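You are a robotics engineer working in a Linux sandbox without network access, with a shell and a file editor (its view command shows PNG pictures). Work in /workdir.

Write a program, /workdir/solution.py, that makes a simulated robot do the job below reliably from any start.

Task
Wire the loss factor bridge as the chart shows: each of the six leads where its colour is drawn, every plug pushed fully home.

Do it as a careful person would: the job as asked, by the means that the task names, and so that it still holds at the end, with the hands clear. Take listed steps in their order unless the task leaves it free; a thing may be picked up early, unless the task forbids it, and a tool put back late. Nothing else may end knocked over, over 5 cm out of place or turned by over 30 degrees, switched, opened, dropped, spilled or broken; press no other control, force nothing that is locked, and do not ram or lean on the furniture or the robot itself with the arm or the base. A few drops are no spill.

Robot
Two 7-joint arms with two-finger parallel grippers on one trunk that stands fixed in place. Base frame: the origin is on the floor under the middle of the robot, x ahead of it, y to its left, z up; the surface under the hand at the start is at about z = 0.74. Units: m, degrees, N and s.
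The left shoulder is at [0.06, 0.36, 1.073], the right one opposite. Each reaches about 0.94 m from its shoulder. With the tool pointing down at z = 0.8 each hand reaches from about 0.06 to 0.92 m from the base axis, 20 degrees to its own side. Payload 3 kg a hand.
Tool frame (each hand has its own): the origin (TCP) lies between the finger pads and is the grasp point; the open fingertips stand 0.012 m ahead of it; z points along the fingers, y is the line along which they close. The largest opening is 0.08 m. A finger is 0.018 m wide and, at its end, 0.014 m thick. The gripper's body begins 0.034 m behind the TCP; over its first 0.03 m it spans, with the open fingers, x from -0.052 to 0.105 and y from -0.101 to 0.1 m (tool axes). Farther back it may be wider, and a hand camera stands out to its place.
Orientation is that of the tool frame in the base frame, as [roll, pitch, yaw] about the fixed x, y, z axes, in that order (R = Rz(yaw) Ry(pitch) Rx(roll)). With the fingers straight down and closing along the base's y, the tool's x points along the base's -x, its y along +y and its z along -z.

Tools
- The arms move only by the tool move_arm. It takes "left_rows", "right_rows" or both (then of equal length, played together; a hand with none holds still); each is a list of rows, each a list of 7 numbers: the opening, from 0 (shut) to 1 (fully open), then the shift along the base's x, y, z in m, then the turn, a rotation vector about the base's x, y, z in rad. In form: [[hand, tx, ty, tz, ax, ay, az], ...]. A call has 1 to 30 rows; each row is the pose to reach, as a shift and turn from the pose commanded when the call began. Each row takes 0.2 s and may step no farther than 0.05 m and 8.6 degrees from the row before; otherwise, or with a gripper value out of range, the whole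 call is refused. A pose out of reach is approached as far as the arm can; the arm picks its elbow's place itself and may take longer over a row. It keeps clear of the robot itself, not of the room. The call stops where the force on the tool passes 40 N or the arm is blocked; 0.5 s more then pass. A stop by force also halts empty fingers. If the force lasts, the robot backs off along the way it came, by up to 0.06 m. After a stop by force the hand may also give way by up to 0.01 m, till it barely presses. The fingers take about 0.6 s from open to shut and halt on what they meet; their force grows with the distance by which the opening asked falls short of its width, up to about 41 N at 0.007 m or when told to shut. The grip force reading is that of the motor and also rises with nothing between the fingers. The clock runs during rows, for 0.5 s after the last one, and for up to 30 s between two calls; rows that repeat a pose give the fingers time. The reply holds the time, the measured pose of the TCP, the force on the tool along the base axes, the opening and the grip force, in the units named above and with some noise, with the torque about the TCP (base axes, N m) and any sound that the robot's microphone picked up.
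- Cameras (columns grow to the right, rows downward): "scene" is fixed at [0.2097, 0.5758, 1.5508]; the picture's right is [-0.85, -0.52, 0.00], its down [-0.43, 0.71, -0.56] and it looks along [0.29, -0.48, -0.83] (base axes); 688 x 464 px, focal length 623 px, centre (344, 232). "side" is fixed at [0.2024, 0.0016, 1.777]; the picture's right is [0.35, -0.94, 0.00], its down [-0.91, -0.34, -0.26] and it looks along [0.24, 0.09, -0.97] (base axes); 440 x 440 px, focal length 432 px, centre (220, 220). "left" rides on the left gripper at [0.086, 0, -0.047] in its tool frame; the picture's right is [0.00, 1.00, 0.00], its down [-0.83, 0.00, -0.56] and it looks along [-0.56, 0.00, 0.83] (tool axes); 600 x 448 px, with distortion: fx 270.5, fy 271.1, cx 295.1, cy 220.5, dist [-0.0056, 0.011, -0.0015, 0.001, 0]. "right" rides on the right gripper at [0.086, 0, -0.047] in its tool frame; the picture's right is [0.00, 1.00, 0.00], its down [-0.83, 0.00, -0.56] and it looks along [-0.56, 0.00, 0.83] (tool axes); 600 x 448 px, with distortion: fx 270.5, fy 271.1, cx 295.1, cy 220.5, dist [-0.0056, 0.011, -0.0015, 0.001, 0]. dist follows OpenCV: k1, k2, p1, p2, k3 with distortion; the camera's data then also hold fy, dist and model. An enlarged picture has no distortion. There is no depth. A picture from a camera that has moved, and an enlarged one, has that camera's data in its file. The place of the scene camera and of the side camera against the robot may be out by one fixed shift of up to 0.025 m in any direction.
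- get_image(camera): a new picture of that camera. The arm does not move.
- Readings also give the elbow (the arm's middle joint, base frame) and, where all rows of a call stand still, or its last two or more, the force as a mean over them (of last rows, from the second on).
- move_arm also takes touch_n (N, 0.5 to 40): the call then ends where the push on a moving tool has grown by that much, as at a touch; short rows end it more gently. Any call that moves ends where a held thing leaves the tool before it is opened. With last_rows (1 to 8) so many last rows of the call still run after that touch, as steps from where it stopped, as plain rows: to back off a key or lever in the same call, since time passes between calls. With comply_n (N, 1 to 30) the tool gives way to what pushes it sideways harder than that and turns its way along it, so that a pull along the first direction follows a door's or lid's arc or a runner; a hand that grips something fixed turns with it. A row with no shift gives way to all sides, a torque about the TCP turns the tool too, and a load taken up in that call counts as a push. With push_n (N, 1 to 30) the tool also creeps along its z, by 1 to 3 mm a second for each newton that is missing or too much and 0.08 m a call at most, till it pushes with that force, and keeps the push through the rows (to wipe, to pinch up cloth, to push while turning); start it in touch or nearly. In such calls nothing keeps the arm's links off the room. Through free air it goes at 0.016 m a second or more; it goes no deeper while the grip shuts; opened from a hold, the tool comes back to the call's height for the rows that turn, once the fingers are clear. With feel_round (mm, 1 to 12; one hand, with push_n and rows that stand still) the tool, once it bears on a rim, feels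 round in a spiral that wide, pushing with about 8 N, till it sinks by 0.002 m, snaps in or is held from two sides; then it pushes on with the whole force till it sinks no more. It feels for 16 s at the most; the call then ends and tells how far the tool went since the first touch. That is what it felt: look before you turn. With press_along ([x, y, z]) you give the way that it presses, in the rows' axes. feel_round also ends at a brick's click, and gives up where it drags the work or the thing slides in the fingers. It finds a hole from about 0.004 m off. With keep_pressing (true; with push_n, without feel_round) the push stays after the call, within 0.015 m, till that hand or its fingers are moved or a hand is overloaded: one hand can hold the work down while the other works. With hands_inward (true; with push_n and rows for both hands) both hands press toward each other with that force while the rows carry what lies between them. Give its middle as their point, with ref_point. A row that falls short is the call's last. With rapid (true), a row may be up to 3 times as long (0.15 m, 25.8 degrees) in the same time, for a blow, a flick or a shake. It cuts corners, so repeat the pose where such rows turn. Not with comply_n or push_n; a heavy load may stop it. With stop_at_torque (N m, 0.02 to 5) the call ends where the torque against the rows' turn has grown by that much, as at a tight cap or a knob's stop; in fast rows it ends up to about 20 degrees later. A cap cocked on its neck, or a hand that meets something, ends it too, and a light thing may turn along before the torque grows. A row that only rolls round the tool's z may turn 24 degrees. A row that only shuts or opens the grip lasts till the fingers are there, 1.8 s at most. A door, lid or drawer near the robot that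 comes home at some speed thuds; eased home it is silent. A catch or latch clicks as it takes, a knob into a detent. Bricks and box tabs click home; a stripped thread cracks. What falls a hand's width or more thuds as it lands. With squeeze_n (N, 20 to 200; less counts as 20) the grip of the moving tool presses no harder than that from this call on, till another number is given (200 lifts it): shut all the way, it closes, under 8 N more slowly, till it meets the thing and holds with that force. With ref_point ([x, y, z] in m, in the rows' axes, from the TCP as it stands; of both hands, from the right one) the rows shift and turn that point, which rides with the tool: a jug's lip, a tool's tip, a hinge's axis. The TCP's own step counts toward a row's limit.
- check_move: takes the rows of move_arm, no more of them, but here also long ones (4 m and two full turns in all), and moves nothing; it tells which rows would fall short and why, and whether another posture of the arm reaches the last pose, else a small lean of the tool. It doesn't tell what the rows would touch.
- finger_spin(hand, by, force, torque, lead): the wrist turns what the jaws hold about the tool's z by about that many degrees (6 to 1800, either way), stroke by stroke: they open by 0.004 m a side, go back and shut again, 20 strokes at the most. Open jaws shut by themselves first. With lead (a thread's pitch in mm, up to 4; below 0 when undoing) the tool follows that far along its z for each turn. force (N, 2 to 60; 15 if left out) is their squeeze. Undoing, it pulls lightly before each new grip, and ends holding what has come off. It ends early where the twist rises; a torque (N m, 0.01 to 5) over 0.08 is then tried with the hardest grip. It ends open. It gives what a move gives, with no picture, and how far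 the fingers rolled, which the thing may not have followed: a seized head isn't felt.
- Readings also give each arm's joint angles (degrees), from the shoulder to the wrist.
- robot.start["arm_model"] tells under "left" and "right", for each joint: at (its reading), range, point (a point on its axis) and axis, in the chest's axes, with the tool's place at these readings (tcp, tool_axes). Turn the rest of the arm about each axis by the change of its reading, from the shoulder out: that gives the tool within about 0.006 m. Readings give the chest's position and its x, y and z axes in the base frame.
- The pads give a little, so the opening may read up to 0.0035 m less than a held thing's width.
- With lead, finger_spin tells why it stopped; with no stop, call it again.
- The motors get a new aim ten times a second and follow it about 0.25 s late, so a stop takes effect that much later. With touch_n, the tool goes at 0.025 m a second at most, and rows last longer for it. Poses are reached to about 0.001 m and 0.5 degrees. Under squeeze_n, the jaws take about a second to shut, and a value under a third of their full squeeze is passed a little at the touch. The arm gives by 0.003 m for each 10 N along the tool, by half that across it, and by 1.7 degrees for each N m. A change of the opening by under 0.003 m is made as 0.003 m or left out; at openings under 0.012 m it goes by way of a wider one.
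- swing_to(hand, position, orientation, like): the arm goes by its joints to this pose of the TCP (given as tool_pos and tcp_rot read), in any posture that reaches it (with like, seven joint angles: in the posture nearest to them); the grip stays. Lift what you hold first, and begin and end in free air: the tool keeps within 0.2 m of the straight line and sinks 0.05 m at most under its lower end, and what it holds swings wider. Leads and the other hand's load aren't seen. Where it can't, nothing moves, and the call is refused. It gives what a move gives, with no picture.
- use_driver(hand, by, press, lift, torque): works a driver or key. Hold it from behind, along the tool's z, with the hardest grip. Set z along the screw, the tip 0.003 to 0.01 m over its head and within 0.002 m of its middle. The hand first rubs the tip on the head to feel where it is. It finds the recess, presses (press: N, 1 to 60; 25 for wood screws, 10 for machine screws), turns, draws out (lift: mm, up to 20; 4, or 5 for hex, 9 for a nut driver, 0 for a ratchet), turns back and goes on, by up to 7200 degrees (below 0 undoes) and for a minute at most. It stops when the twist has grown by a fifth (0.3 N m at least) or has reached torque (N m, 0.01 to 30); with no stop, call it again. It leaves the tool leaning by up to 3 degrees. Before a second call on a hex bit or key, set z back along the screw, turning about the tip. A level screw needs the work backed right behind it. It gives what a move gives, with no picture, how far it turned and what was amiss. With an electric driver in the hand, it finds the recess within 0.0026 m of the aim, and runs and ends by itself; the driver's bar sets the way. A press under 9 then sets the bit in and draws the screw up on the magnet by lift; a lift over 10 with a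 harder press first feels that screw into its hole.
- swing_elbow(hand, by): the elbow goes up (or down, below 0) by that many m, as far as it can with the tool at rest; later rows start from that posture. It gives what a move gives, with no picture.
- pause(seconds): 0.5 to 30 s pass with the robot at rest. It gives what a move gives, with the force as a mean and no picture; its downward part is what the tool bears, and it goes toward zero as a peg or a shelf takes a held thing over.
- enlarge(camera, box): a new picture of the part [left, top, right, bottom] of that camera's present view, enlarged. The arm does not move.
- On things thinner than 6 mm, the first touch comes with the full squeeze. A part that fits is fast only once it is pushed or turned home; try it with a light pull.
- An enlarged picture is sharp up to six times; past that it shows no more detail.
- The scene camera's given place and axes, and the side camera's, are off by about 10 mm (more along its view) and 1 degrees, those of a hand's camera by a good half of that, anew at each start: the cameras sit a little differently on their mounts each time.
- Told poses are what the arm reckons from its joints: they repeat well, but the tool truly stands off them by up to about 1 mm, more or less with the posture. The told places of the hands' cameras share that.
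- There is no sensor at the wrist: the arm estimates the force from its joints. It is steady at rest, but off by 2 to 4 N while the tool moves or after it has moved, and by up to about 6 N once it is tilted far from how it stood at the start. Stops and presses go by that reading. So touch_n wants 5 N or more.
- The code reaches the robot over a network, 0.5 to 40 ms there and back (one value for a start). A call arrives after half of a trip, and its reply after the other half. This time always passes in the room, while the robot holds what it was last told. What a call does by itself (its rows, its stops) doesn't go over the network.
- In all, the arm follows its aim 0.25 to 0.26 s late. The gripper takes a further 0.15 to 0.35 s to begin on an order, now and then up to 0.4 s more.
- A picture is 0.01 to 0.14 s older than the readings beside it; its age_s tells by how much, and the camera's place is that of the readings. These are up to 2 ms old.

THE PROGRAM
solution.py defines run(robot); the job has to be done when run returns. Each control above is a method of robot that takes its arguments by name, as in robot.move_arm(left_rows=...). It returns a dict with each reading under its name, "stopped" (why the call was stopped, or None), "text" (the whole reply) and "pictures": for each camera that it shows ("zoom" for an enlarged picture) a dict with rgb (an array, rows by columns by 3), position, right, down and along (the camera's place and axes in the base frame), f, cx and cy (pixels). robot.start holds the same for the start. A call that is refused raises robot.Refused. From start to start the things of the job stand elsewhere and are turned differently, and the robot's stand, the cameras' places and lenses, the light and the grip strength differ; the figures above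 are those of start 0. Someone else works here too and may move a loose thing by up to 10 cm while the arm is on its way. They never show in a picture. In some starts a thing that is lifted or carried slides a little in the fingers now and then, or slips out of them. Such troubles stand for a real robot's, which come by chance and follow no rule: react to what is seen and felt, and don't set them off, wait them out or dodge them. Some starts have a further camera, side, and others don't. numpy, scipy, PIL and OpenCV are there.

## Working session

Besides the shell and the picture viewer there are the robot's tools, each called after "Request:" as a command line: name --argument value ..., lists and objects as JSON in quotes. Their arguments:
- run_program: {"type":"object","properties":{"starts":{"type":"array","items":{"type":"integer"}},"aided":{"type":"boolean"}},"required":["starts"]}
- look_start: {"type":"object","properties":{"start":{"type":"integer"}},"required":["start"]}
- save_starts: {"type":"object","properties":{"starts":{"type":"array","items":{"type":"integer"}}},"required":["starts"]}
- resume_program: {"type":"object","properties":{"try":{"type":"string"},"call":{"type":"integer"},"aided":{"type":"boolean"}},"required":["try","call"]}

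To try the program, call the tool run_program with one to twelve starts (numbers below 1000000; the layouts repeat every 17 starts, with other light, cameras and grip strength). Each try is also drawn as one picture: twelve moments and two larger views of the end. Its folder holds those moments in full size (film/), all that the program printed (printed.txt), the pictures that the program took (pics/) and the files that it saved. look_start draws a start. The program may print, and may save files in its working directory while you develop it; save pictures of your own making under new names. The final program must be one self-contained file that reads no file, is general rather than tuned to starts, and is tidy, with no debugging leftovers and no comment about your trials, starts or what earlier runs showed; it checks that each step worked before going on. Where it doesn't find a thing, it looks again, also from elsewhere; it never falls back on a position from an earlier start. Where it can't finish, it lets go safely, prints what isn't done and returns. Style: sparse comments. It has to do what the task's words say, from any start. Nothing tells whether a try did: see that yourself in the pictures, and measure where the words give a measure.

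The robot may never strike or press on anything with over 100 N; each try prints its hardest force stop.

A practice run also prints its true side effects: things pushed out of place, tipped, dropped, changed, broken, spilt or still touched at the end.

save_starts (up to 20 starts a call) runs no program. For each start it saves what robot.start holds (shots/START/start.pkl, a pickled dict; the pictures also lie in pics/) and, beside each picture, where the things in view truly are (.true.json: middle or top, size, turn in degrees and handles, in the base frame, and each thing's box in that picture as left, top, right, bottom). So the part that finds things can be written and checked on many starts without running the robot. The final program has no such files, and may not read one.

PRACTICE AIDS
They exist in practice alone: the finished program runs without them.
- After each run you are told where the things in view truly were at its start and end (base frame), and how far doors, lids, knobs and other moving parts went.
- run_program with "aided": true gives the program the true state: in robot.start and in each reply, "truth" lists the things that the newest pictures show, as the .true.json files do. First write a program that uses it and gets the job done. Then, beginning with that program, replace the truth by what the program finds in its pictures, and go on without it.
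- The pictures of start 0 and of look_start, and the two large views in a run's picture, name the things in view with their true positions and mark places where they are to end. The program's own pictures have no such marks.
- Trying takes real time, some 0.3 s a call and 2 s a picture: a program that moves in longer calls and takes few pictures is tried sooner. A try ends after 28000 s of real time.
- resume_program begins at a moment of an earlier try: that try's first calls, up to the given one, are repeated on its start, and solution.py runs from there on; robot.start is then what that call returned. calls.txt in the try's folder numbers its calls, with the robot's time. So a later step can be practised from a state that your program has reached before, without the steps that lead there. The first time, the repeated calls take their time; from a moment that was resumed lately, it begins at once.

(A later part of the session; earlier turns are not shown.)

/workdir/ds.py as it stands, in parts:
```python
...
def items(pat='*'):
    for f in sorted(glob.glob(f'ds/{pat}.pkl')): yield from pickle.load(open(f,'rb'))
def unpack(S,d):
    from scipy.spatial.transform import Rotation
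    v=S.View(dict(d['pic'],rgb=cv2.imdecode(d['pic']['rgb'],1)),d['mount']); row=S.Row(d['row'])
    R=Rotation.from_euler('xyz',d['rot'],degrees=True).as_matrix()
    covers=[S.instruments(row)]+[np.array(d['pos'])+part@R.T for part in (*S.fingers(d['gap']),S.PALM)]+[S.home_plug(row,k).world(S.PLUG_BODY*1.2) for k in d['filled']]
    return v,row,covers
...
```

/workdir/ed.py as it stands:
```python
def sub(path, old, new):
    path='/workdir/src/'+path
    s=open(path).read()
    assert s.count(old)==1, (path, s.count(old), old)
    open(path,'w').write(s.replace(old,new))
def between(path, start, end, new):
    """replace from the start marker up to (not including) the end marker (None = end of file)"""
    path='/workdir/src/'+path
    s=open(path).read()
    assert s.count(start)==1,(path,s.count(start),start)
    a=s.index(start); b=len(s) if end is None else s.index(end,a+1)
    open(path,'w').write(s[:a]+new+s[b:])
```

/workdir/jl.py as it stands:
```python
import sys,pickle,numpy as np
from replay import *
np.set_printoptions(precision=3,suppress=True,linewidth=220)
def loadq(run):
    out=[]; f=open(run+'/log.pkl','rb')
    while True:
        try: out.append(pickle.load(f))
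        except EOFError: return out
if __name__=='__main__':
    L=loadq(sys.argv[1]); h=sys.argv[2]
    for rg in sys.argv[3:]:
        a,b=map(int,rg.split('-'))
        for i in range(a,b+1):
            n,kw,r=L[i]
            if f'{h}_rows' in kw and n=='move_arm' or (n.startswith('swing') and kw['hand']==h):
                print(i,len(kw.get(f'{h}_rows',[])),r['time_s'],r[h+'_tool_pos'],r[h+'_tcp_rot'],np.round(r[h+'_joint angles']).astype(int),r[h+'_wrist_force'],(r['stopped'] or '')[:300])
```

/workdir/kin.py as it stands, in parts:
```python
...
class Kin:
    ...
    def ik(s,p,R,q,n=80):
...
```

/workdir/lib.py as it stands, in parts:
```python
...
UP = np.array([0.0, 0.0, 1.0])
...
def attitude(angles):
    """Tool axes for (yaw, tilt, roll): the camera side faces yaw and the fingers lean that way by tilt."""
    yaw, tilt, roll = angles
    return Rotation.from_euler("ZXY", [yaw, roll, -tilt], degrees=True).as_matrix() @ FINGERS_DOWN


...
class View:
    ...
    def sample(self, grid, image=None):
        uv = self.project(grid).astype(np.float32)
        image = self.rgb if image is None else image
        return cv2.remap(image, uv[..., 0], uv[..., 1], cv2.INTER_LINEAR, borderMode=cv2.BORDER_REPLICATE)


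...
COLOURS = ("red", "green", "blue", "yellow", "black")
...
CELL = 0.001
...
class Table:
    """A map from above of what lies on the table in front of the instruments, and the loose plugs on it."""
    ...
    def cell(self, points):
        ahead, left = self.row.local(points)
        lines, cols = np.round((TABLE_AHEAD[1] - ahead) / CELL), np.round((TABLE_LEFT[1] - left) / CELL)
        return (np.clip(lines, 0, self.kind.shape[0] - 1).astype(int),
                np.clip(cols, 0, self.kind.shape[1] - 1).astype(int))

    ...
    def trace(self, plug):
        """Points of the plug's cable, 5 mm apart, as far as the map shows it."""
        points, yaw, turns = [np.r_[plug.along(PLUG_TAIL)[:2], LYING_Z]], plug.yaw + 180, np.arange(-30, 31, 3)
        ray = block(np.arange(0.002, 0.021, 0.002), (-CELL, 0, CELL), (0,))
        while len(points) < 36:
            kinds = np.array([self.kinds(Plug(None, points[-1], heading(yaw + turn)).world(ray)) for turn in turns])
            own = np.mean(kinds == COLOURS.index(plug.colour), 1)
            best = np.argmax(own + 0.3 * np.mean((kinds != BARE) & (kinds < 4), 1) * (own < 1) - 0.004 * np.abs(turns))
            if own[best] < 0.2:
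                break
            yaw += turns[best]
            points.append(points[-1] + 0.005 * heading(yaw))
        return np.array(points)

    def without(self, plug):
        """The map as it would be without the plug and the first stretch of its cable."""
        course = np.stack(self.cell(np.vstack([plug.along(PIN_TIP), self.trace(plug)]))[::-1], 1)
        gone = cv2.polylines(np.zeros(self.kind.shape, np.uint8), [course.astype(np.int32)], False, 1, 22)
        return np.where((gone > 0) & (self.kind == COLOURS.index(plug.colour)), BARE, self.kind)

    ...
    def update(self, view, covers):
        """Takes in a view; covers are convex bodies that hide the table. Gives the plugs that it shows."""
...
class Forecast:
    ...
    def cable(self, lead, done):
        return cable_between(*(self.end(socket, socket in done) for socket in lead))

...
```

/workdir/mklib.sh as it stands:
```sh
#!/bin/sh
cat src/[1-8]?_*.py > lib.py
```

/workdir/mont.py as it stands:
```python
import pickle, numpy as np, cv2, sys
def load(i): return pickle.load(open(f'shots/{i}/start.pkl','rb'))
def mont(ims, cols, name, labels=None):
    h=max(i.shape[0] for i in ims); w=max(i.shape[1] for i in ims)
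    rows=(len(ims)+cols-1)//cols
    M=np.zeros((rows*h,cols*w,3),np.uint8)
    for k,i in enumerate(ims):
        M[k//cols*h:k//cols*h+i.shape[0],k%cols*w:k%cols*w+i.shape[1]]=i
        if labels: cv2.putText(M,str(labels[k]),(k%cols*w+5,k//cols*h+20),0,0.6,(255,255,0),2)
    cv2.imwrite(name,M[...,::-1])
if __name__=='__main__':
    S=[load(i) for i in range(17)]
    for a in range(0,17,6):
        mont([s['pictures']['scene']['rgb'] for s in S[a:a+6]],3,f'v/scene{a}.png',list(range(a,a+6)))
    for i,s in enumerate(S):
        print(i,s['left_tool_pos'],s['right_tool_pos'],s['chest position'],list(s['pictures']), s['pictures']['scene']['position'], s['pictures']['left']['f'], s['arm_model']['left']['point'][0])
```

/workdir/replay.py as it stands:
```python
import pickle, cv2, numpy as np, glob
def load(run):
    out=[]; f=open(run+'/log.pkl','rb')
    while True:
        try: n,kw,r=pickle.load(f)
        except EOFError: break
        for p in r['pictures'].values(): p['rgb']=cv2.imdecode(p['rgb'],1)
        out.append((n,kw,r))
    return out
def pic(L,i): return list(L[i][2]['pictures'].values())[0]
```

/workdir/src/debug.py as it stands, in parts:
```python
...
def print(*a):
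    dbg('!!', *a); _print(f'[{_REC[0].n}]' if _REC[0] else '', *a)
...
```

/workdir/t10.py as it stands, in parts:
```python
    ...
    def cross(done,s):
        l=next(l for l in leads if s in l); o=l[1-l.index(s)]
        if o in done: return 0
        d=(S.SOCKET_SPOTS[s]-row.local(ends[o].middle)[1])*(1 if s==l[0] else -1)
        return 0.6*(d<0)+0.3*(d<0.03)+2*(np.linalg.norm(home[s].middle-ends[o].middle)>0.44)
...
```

View /workdir/v/a.png

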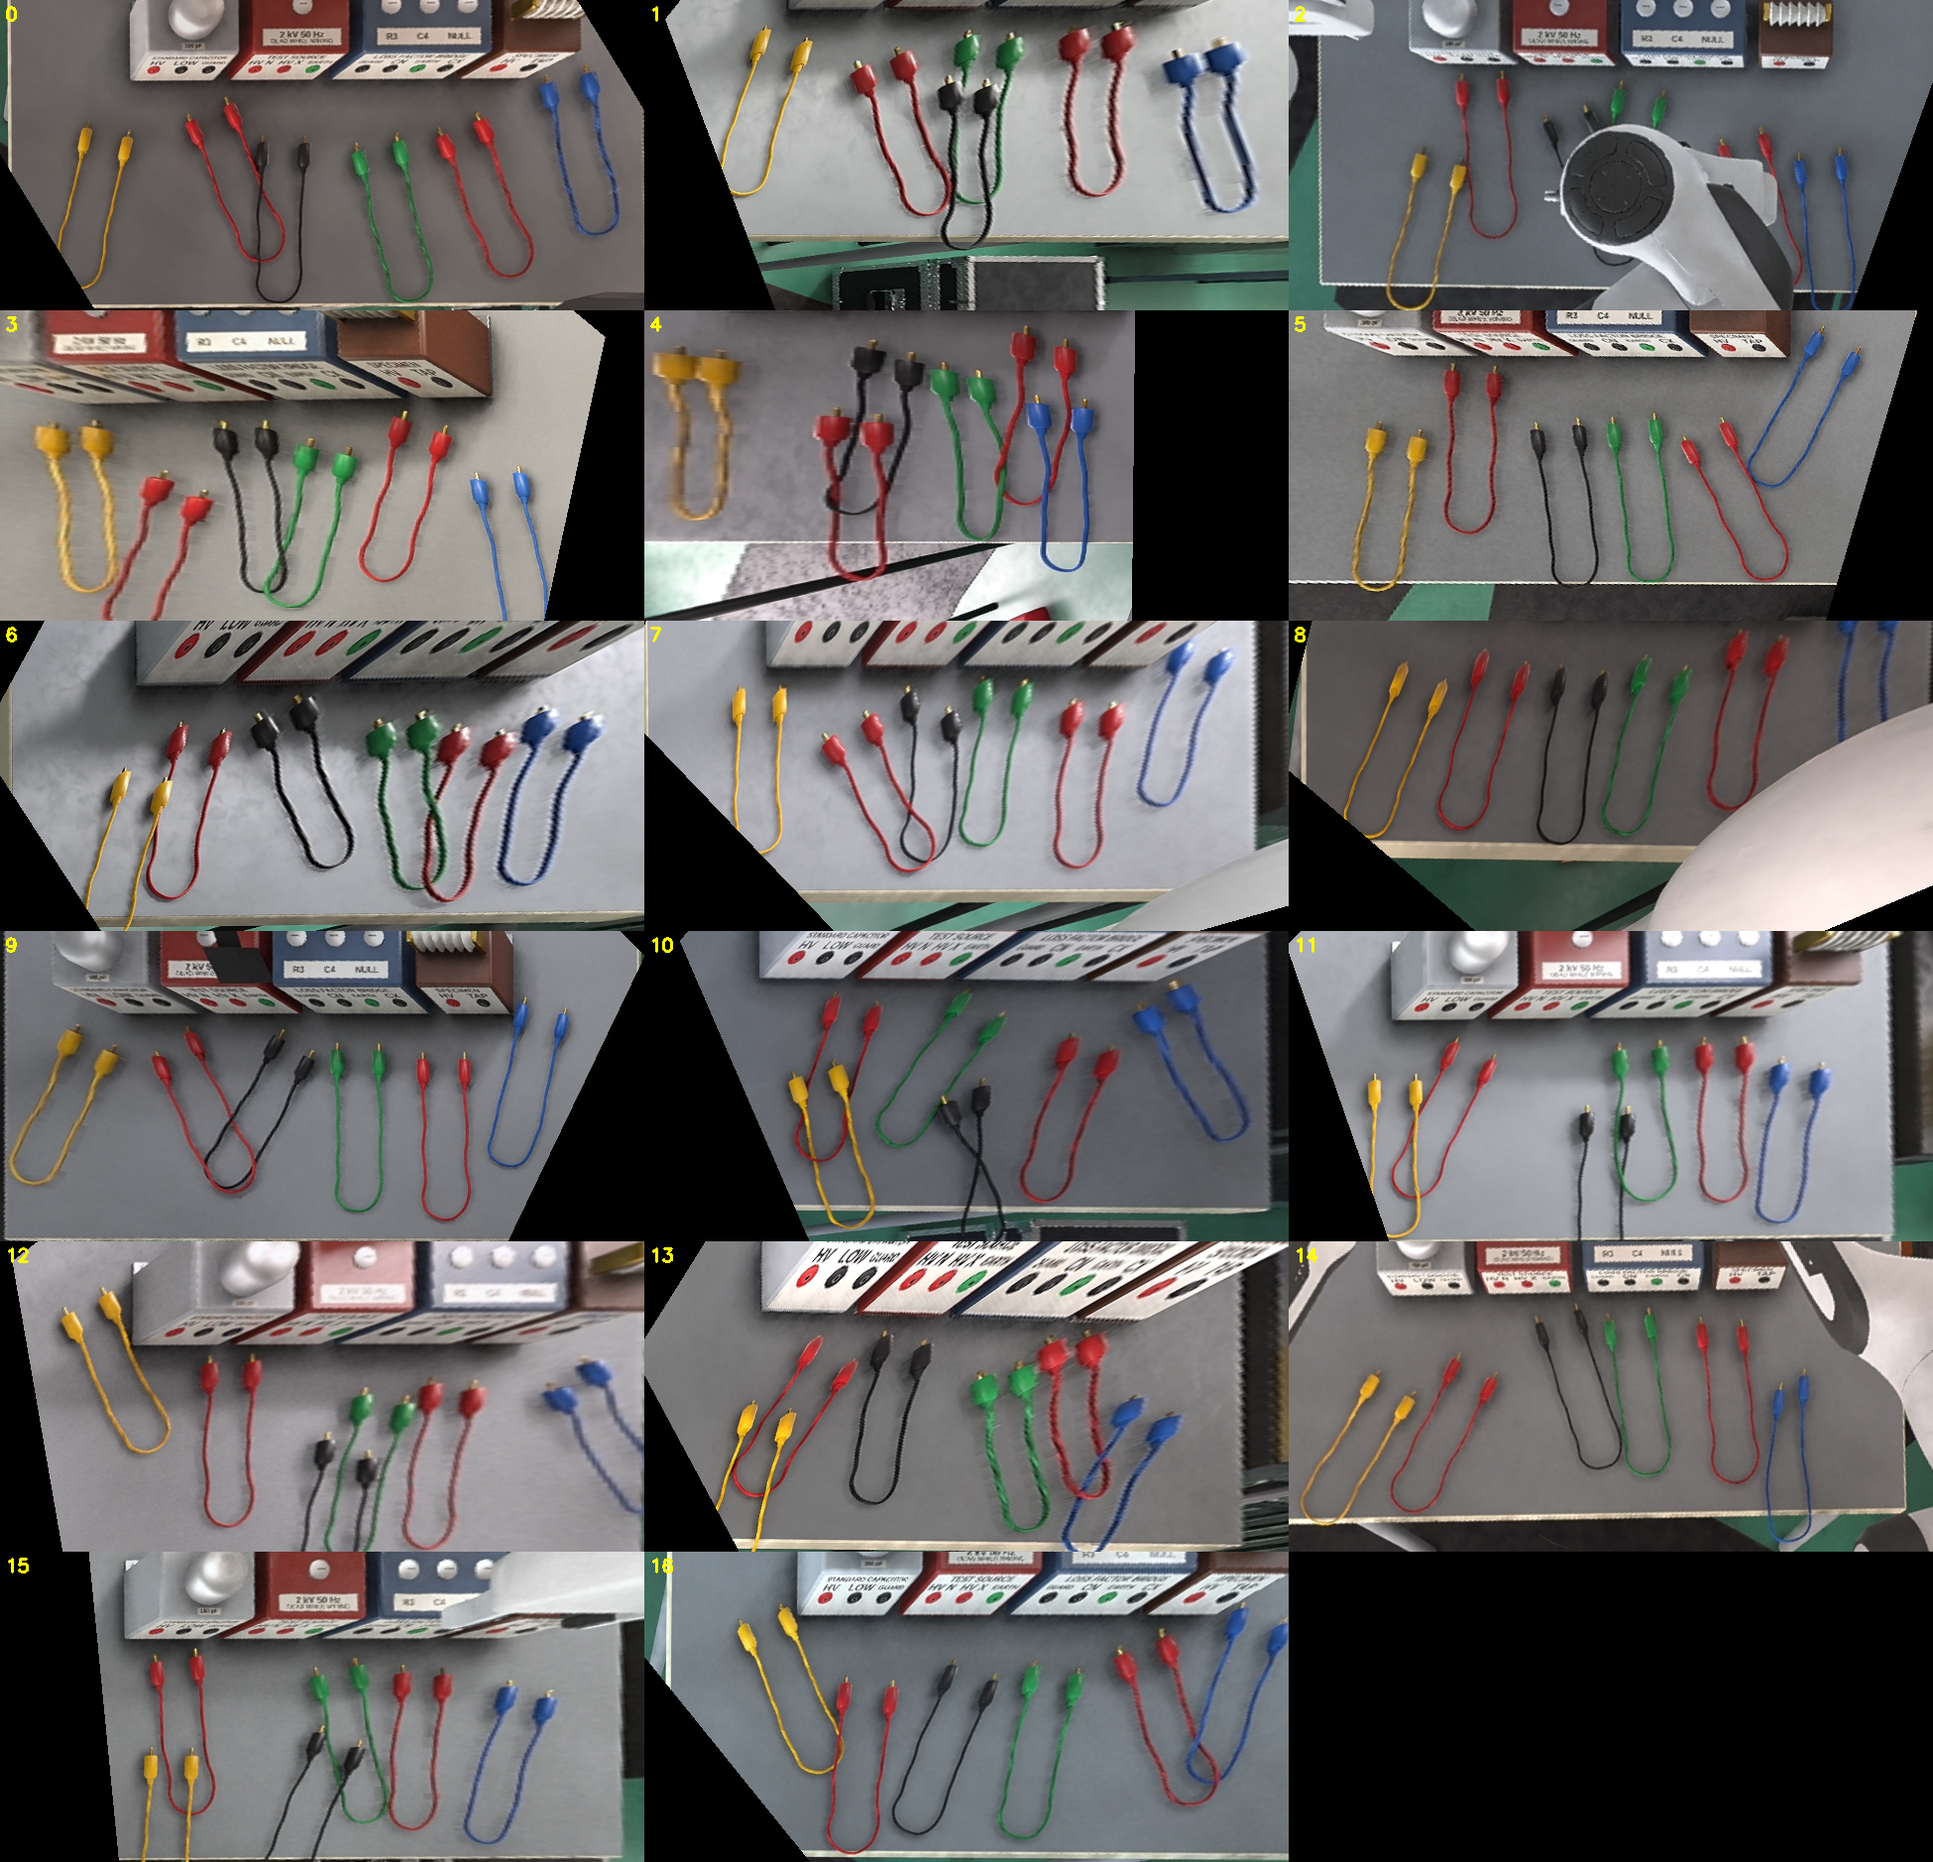

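```bash
cd /workdir && cat ds.py | head -50; ls ds | head -30; cat > t30.py <<'E'
import numpy as np,pickle,lib as S
from kin import Kin
np.set_printoptions(precision=2,suppress=True,linewidth=200)
s=pickle.load(open('shots/0/start.pkl','rb')); k=Kin(s['arm_model']['left'])
q0=np.radians([-107, 59, 119, 159, -79, 72, -83])
for x in (0.466,0.616):
  for tilt in (35,55):
    q=k.ik(np.array([x,0.35,0.9]),S.attitude((0,35,0)),q0,300)
    for p,t in [((x,0.35,z),35+(tilt-35)*(z-0.9)/0.42) for z in np.linspace(0.9,1.32,8)]+[((x,y,1.32),tilt) for y in np.linspace(0.3,-0.15,10)]:
        q=k.ik(np.array(p),S.attitude((0,t,0)),q,300)
        if q is None: print(x,tilt,p,'fail'); break
        if p[2]>1.31 and round(p[1]*100)in(35,15,0,-15): print(x,tilt,np.array(p),np.degrees(q).round())
E
python t30.py
```

```text
"""dataset of table pictures from logged runs: ds.py 011 012 -> ds/RUN.pkl"""
import sys,re,glob,pickle,os,numpy as np,cv2
from jl import loadq
os.makedirs('ds',exist_ok=True)
def nums(s): return np.array([float(v) for v in s.split()])
def build(run):
    mounts={};rows={};seated=[]
    for l in open(run+'/dbg.txt'):
        if g:=re.match(r'\[\d+\] (left|right) \d+ \S+ \[(.*?)\] \[(.*?)\] \[(.*?)\]',l):
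            mounts[g[1]]=np.r_[np.radians(nums(g[2])),nums(g[3])/1000]; rows[g[1]]=nums(g[4])
        if g:=re.match(r'\[(\d+)\] +seated (\d+)',l): seated.append((int(g[1]),int(g[2])))
    L=loadq(run); out=[]
    for i,(n,kw,r) in enumerate(L):
        if n!='enlarge' or kw['camera'] not in mounts: continue
        h=kw['camera']; p=r['pictures']['zoom']
        j=i
        while h+'_finger_gap' not in L[j][2]: j-=1
        q=L[j][2]; gap=q[h+'_finger_gap']
        look=kw['box']==[70,0,530,345]
        nxt=[c for c in seated if c[0]==i]
        if not look and (i<50 or nxt or p['along'][2]>-0.6): continue
        kind='look' if look else 'hover' if gap>0.02 else 'held'
        out.append(dict(run=run.split('/')[1].replace('_start','.'),call=i,kind=kind,pic=p,mount=mounts[h],row=rows['left'],pos=q[h+'_tool_pos'],rot=q[h+'_tcp_rot'],gap=gap,filled=sorted({s for c,s in seated if c<=i})))
    pickle.dump(out,open('ds/'+run.split('/')[1]+'.pkl','wb')); return out
def items(pat='*'):
    for f in sorted(glob.glob(f'ds/{pat}.pkl')): yield from pickle.load(open(f,'rb'))
def unpack(S,d):
    from scipy.spatial.transform import Rotation
    v=S.View(dict(d['pic'],rgb=cv2.imdecode(d['pic']['rgb'],1)),d['mount']); row=S.Row(d['row'])
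    R=Rotation.from_euler('xyz',d['rot'],degrees=True).as_matrix()
    covers=[S.instruments(row)]+[np.array(d['pos'])+part@R.T for part in (*S.fingers(d['gap']),S.PALM)]+[S.home_plug(row,k).world(S.PLUG_BODY*1.2) for k in d['filled']]
    return v,row,covers
if __name__=='__main__':
    for a in sys.argv[1:]:
        for run in sorted(glob.glob(f'runs/{a}_start*')):
            o=build(run); print(run,{k:sum(d['kind']==k for d in o) for k in('look','hover','held')})
011_start0.pkl
011_start13.pkl
011_start14.pkl
012_start10.pkl
012_start12.pkl
012_start14.pkl
012_start4.pkl
012_start6.pkl
012_start9.pkl
0.466 35 [0.47 0.35 1.32] [-116.   62.  148.  131.  -51.   77. -141.]
0.466 35 [0.47 0.15 1.32] [-106.   40.  153.  124.  -45.   72. -124.]
0.466 35 [0.47 0.   1.32] [ -99.   18.  154.  108.  -39.   70. -118.]
0.466 35 [ 0.47 -0.15  1.32] [ -96.   -7.  153.   83.  -27.   73. -118.]
0.466 55 [0.47 0.35 1.32] [-121.   70.  148.  144.  -69.   60. -133.]
0.466 55 [0.47 0.15 1.32] [-111.   45.  158.  135.  -66.   59. -111.]
0.466 55 [0.47 0.   1.32] [-105.   23.  161.  119.  -61.   60. -102.]
0.466 55 [ 0.47 -0.15  1.32] [-100.   -1.  161.   95.  -54.   63. -101.]
0.616 35 [0.62 0.35 1.32] [ -95.   49.  126.  111.  -58.   71. -144.]
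0.616 35 [0.62 0.15 1.32] [ -77.   30.  120.  103.  -52.   68. -130.]
0.616 35 [0.62 0.   1.32] [ -30.   12.   76.   87.  -38.   66. -129.]
0.616 35 [ 0.62 -0.15  1.32] [  21.   39.   58.   48.  -64.   88. -122.]
0.616 55 [0.62 0.35 1.32] [-102.   54.  127.  124.  -78.   52. -132.]
0.616 55 [0.62 0.15 1.32] [ -87.   33.  127.  116.  -75.   53. -114.]
0.616 55 [0.62 0.   1.32] [ -68.    8.  111.  102.  -58.   48. -112.]
0.616 55 [ 0.62 -0.15  1.32] [ -85.  -29.  118.   78.  -15.   46. -128.]
```

```bash
cd /workdir && cp -r src src_old3 && python ds.py 013 >/dev/null && cat > e1.py <<'E'
from ed import *
sub('40_table.py','while len(points) < 36:','while len(points) < 48:')
sub('40_table.py','''    def without(self, plug):''','''    def crossings(self, plug):
        """The distances behind the plug's tail at which another lead lies over its cable."""
        course = self.trace(plug)
        steps = np.repeat(np.diff(course, axis=0), 5, axis=0) / 5
        strips = (course[0] + steps.cumsum(0))[:, None] + np.arange(-3, 4)[:, None] * np.cross(UP, steps)[:, None]
        kinds = self.kinds(strips)
        own = np.sum(kinds == COLOURS.index(plug.colour), 1)
        return CELL * np.flatnonzero((own <= 1) & (np.sum(kinds >= 0, 1) >= 4))

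    def without(self, plug):''')
E
python e1.py && ./mklib.sh && cat > t31.py <<'E'
# crossings on logged looks, just before the given calls
import lib as S, ds, numpy as np, cv2, sys
from mont import mont
ims=[];lab=[]
for a in sys.argv[1:]:
    run,call=a.split(':')
    D=[d for d in ds.items(run.replace('.','_start')) if d['kind']!='held' and d['call']<=int(call)][-3:]
    t=None
    for d in D:
        v,row,cov=ds.unpack(S,d); t=t or S.Table(row); t.update(v,cov)
    pal=np.array([(220,40,40),(40,180,60),(40,80,230),(230,200,30),(0,0,0),(90,60,90),(170,170,170)],np.uint8); im=pal[t.kind].copy()
    for p in t.plugs:
        co=t.trace(p); c=np.stack(t.cell(co)[::-1],1)
        for q in c[::2]: cv2.circle(im,tuple(map(int,q)),0,(255,255,255),-1)
        x=t.crossings(p); print(a,p.colour,len(co),np.round(x*1000).astype(int))
        for s in x: cv2.circle(im,tuple(map(int,c[min(int(round(s/0.005)),len(c)-1)])),8,(255,0,255),1)
    ims.append(cv2.resize(im[110:],None,fx=0.9,fy=0.9,interpolation=cv2.INTER_AREA)); lab.append(a)
mont(ims,2,'v/a.png',lab)
E
python sm.py 013 | cut -c1-20 >/dev/null; for s in 4 5 6 7 9 12; do python sm.py 013 $s | grep -oE '[0-9]+:[STP](1|7|9|11)[lr][^ ]*' | tr '\n' ' '; echo; done
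```

```text
63:S9l(-8,37,-5°>-14,42) 85:S11l(-9,31,-5°>-14,34) 112:S7r(-17,-26,-5°>-14,-39) 137:S1r(-16,-19,25°>-14,-32) 591:S1r(-14,-32,-5°>-13,-4) 620:P7r 670:P1l 720:S11l(-14,34,5°>-25,4) 754:S9l(-18,36,45°>-26,10) 781:S11l(-25,4,-45°>-13,-6) 816:S9l(-19,30,70°>-24,6) 852:P11r 909:P9r(75°) 
70:S9l(-13,33,-10°>-14,42) 92:S11l(-14,27,-10°>-14,34) 488:T1r(3,-36,-30°>-16,-21) 525:S1l(-16,-21,-35°>-14,10) 560:P7r 608:P1l 654:S11l(-14,35,0°>-26,3) 694:S9l(-20,34,45°>-14,9) 730:P11r 781:P9l(70°) 
84:S9l(-16,34,-15°>-10,42) 107:S11l(-17,28,-15°>-12,34) 559:S1r(-7,-30,-10°>-20,3) 590:P7r 642:P1l 663:T1r(-20,4,48°>-26,2) 703:P1l(85°) 762:S11l(-11,34,0°>-24,4) 801:S9r(-15,36,45°>-22,12) 824:P11r 887:P9r(85°) 
63:S9l(-6,36,0°>-14,42) 86:S11l(-6,29,0°>-14,34) 479:T1r(2,-37,-15°>-18,-22) 507:S1r(-17,-23,-10°>-12,-4) 535:P7r 588:P1l 636:S11l(-14,35,10°>-26,3) 676:S9l(-20,34,45°>-13,9) 711:P11r 761:P9l(65°) 
476:T1r(0,-33,-15°>-16,-21) 498:S1r(-17,-16,40°>-10,-2) 529:P7r 536:T7r(-6,-34,-46°>-19,-16) 571:P1l 621:P7r(-70°) 676:S11l(-7,33,-30°>-24,4) 713:S9l(-9,34,35°>-24,10) 751:P11r 809:P9r(85°) 
466:S1r(-8,-36,40°>-12,-4) 501:P7r 556:P1l 606:T9l(4,41,30°>-10,39) 643:T11l(-1,33,20°>-16,21) 676:S11l(-17,25,25°>-26,4) 713:S9l(-15,34,35°>-13,9) 756:P11r 815:P9r(75°) 
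```

```bash
cd /workdir && python t31.py 013.10:755 013.15:620 013.4:712 013.6:755 013.4:108 013.10:60
```

```text
013.10:755 yellow 48 [44 45 46]
013.10:755 yellow 37 []
013.15:620 yellow 38 []
013.15:620 yellow 34 []
013.15:620 blue 48 []
013.4:712 yellow 30 []
013.4:712 yellow 48 []
013.4:712 blue 48 []
013.6:755 yellow 37 []
013.6:755 yellow 28 []
013.4:108 yellow 38 []
013.4:108 yellow 24 []
013.4:108 red 7 []
013.10:60 red 48 []
013.10:60 red 48 []
013.10:60 blue 48 []
013.10:60 blue 48 []
013.10:60 green 23 []
013.10:60 green 48 []
013.10:60 black 48 []
013.10:60 black 48 []
013.10:60 red 48 [135 136 137 138 139 140 141 142 143 144 145]
013.10:60 yellow 27 [84 85 86 87]
013.10:60 yellow 18 []
013.10:60 red 13 []
```

View /workdir/v/a.png

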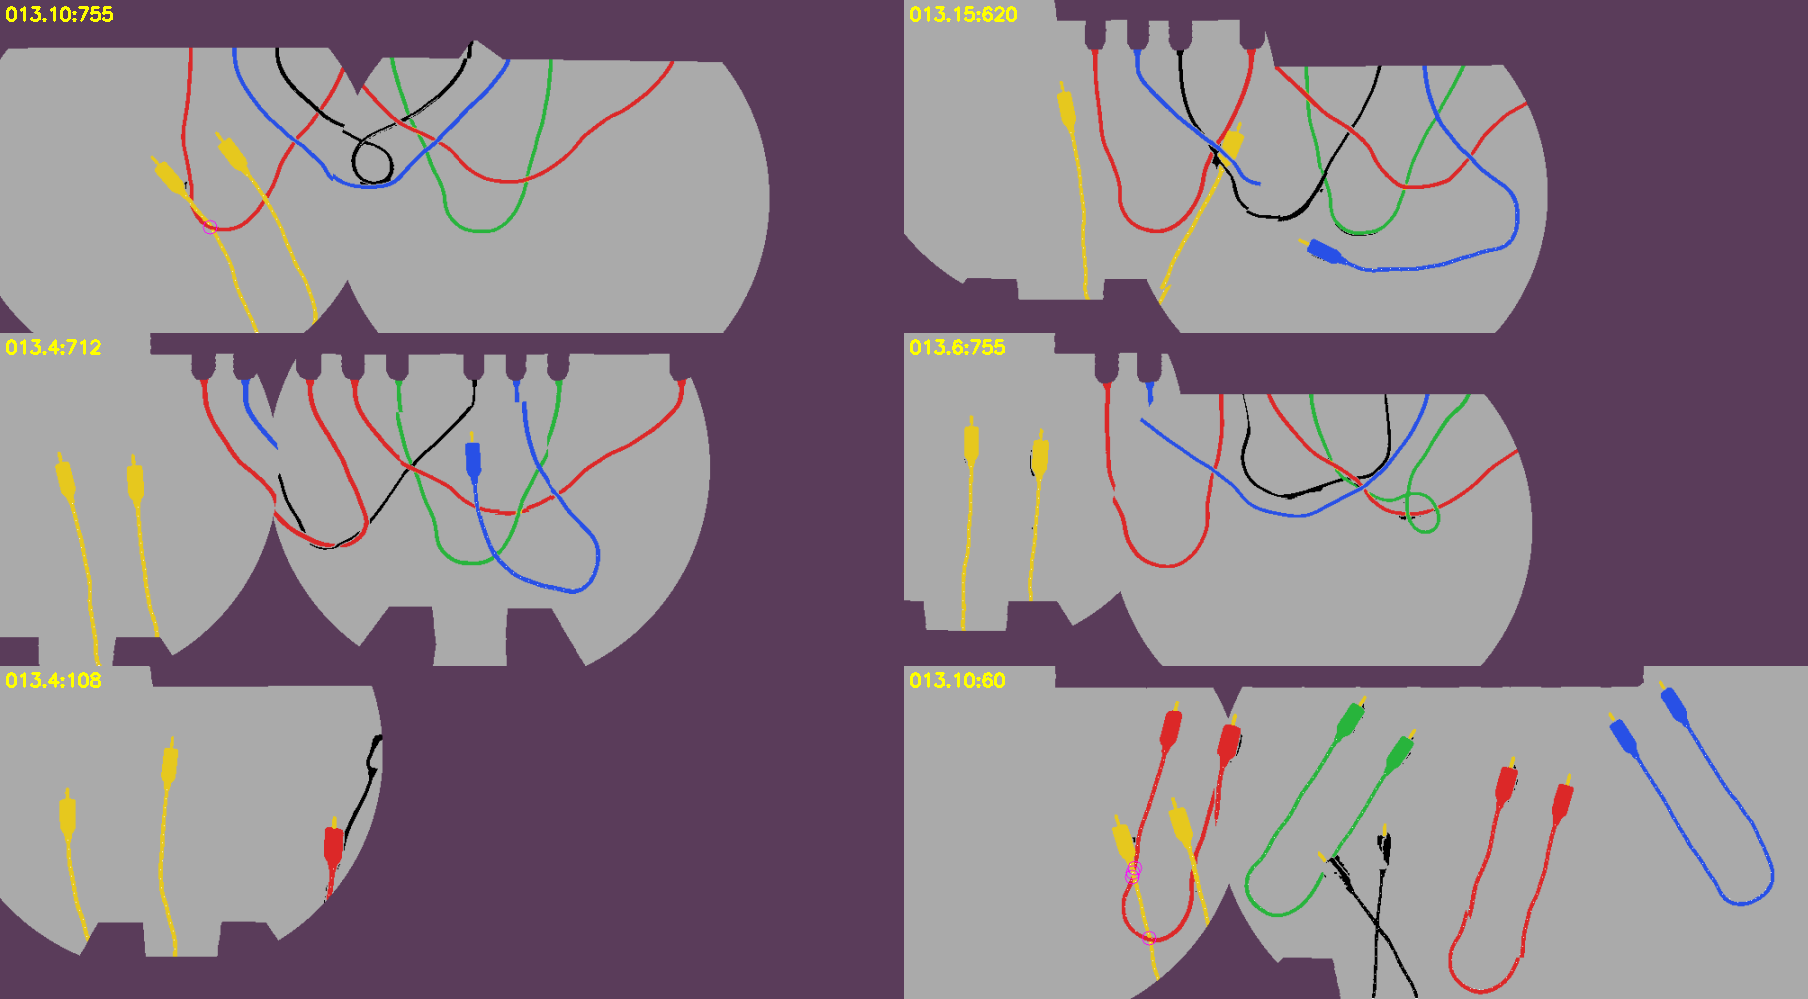

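```bash
cd /workdir && cat > e2.py <<'E'
from ed import *
between('40_table.py','    def crossings(self, plug):','    def without(self, plug):','''    def crossings(self, plug):
        """The distances behind the plug's tail at which another lead lies over its cable."""
        course = self.trace(plug)
        steps = np.repeat(np.diff(course, axis=0), 5, axis=0) / 5
        strips = (course[0] + steps.cumsum(0))[:, None] + np.arange(-2, 3)[:, None] * np.cross(UP, steps)[:, None]
        kinds = self.kinds(strips)
        return CELL * np.flatnonzero(np.sum((kinds >= 0) & (kinds != COLOURS.index(plug.colour)), 1) >= 4)

''')
E
python e2.py && ./mklib.sh && cat > t32.py <<'E'
# crossings of every plug in every look of a run: counts, and a montage of the detected spots
import lib as S, ds, numpy as np, cv2, sys
from mont import mont
ims=[];lab=[];n=0
rng=np.random.default_rng(0)
D=[d for d in ds.items('013_*') if d['kind']=='look']
for i in rng.permutation(len(D))[:110]:
    d=D[i]; v,row,cov=ds.unpack(S,d); t=S.Table(row); t.update(v,cov)
    for p in t.plugs:
        if p.score<1.05: continue
        n+=1; x=t.crossings(p); co=t.trace(p)
        if len(x):
            for s in x[np.r_[True,np.diff(x)>0.004]]:
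                c=co[min(int(round(s/0.005)),len(co)-1)]
                g=c+np.arange(20,-20,-0.4)[:,None,None]*0.001*row.inward+np.arange(20,-20,-0.4)[None,:,None]*0.001*row.leftward
                im=v.sample(g).copy(); cv2.putText(im,p.colour[:3]+str(int(s*1000)),(0,95),0,0.45,(0,255,255),1); ims.append(im)
print(n,len(ims)); mont(ims[:84],14,'v/a.png')
E
python t32.py; python t31.py 013.15:620 >/dev/null 2>&1; python t32.py >/dev/null
```

```text
294 61
```

View /workdir/v/a.png

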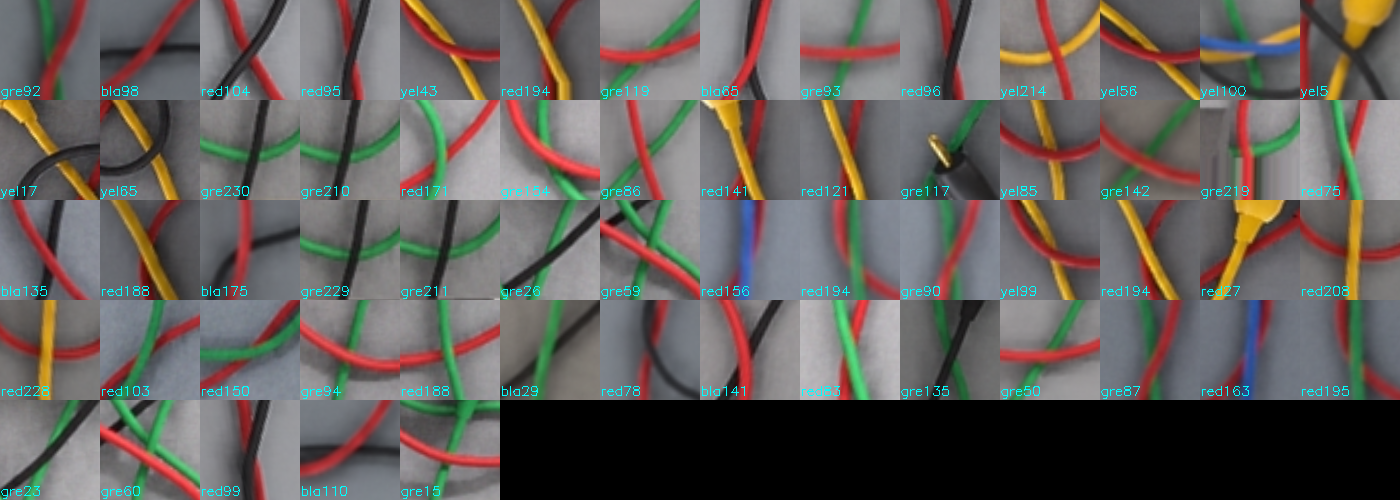

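```bash
cd /workdir && python jl.py runs/013_start15 right 433-437 637-641 731-734 800-803 | cut -c1-330 | sed -E 's/\[[ 0-9-]{20,}\]//' 
```

```text
433 3 518.7 [0.4439, -0.1146, 0.7585] [179.9, -22.0, 5.8]  [3.0, -1.1, 1.2] 
434 1 520.2 [0.4434, -0.1151, 0.7828] [179.9, -22.0, 5.8]  [0.8, 1.3, -1.3] 
435 2 522.3 [0.4371, -0.1166, 0.8078] [179.8, -22.5, 5.4]  [8.2, 0.6, 0.1] stopped in row 2 (right hand): the force on the tool changed by as much as was asked; the commanded pose now lies on the row's line, as far along as the tool got
436 2 524.9 [0.4406, -0.1167, 0.8074] [179.7, -22.7, 5.3]  [3.9, -0.5, 0.6] 
437 4 527.2 [0.4554, -0.119, 0.8655] [179.4, -23.2, 5.0]  [10.7, 1.4, -5.1] stopped in row 4 (right hand): the force on the tool passed its limit at 48 N (the readings are from after the stop); the commanded pose is now the measured one
637 0 780.4 [0.4573, -0.0124, 0.825] [-180.0, -34.8, -10.4]  [1.9, 1.7, 0.6] 
638 4 783.0 [0.4604, -0.0527, 0.8246] [-179.6, -35.4, -6.7]  [5.5, 7.1, -1.5] stopped in row 2 (right hand): the force on the tool changed by as much as was asked; the commanded pose now lies on the row's line, as far along as the tool got
639 9 785.3 [0.4496, -0.0359, 0.8235] [178.8, -37.6, -4.0]  [11.2, -1.7, -1.4] stopped in row 5 (right hand): the force on the tool passed its limit at 58 N (the readings are from after the stop); the commanded pose is now the measured one
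640 4 786.6 [0.4503, -0.0356, 0.7766] [178.8, -37.4, -4.0]  [7.2, -1.2, 2.5] 
641 5 788.1 [0.4529, -0.0365, 0.7665] [178.6, -38.0, -3.9]  [3.4, 2.3, 0.3] stopped in row 5 (right hand): the force on the tool changed by as much as was asked; the commanded pose now lies on the row's line, as far along as the tool got
731 2 910.0 [0.4582, -0.0254, 0.8249] [179.6, -35.0, -22.6]  [3.6, 1.2, -2.2] 
732 4 912.5 [0.4614, -0.0641, 0.8247] [-179.7, -35.4, -20.5]  [10.5, 5.2, -2.7] stopped in row 2 (right hand): the force on the tool changed by as much as was asked; the commanded pose now lies on the row's line, as far along as the tool got
733 9 915.0 [0.3516, -0.0038, 0.8257] [179.4, -35.1, 0.5]  [1.4, 0.0, 1.3] 
734 4 916.3 [0.3505, -0.0033, 0.7776] [179.3, -35.3, 0.5]  [-1.1, 0.6, 8.5] 
800 1 1005.9 [0.5058, 0.0762, 0.7917] [179.8, -34.9, 35.8]  [0.7, 1.2, -0.1] 
801 2 1007.9 [0.487, 0.0797, 0.8072] [179.9, -36.0, 35.3]  [6.2, 5.8, -0.2] stopped in row 2 (right hand): the force on the tool changed by as much as was asked; the commanded pose now lies on the row's line, as far along as the tool got
802 8 1009.2 [0.4712, 0.0725, 0.8165] [-179.4, -37.3, 26.3]  [-0.4, -0.2, 2.0] stopped in row 4 (right hand): the force on the tool passed its limit at 58 N (the readings are from after the stop); the commanded pose is now the measured one
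803 4 1010.5 [0.4723, 0.0729, 0.775] [-179.8, -36.7, 26.6]  [-0.2, -1.7, 2.0] 
```

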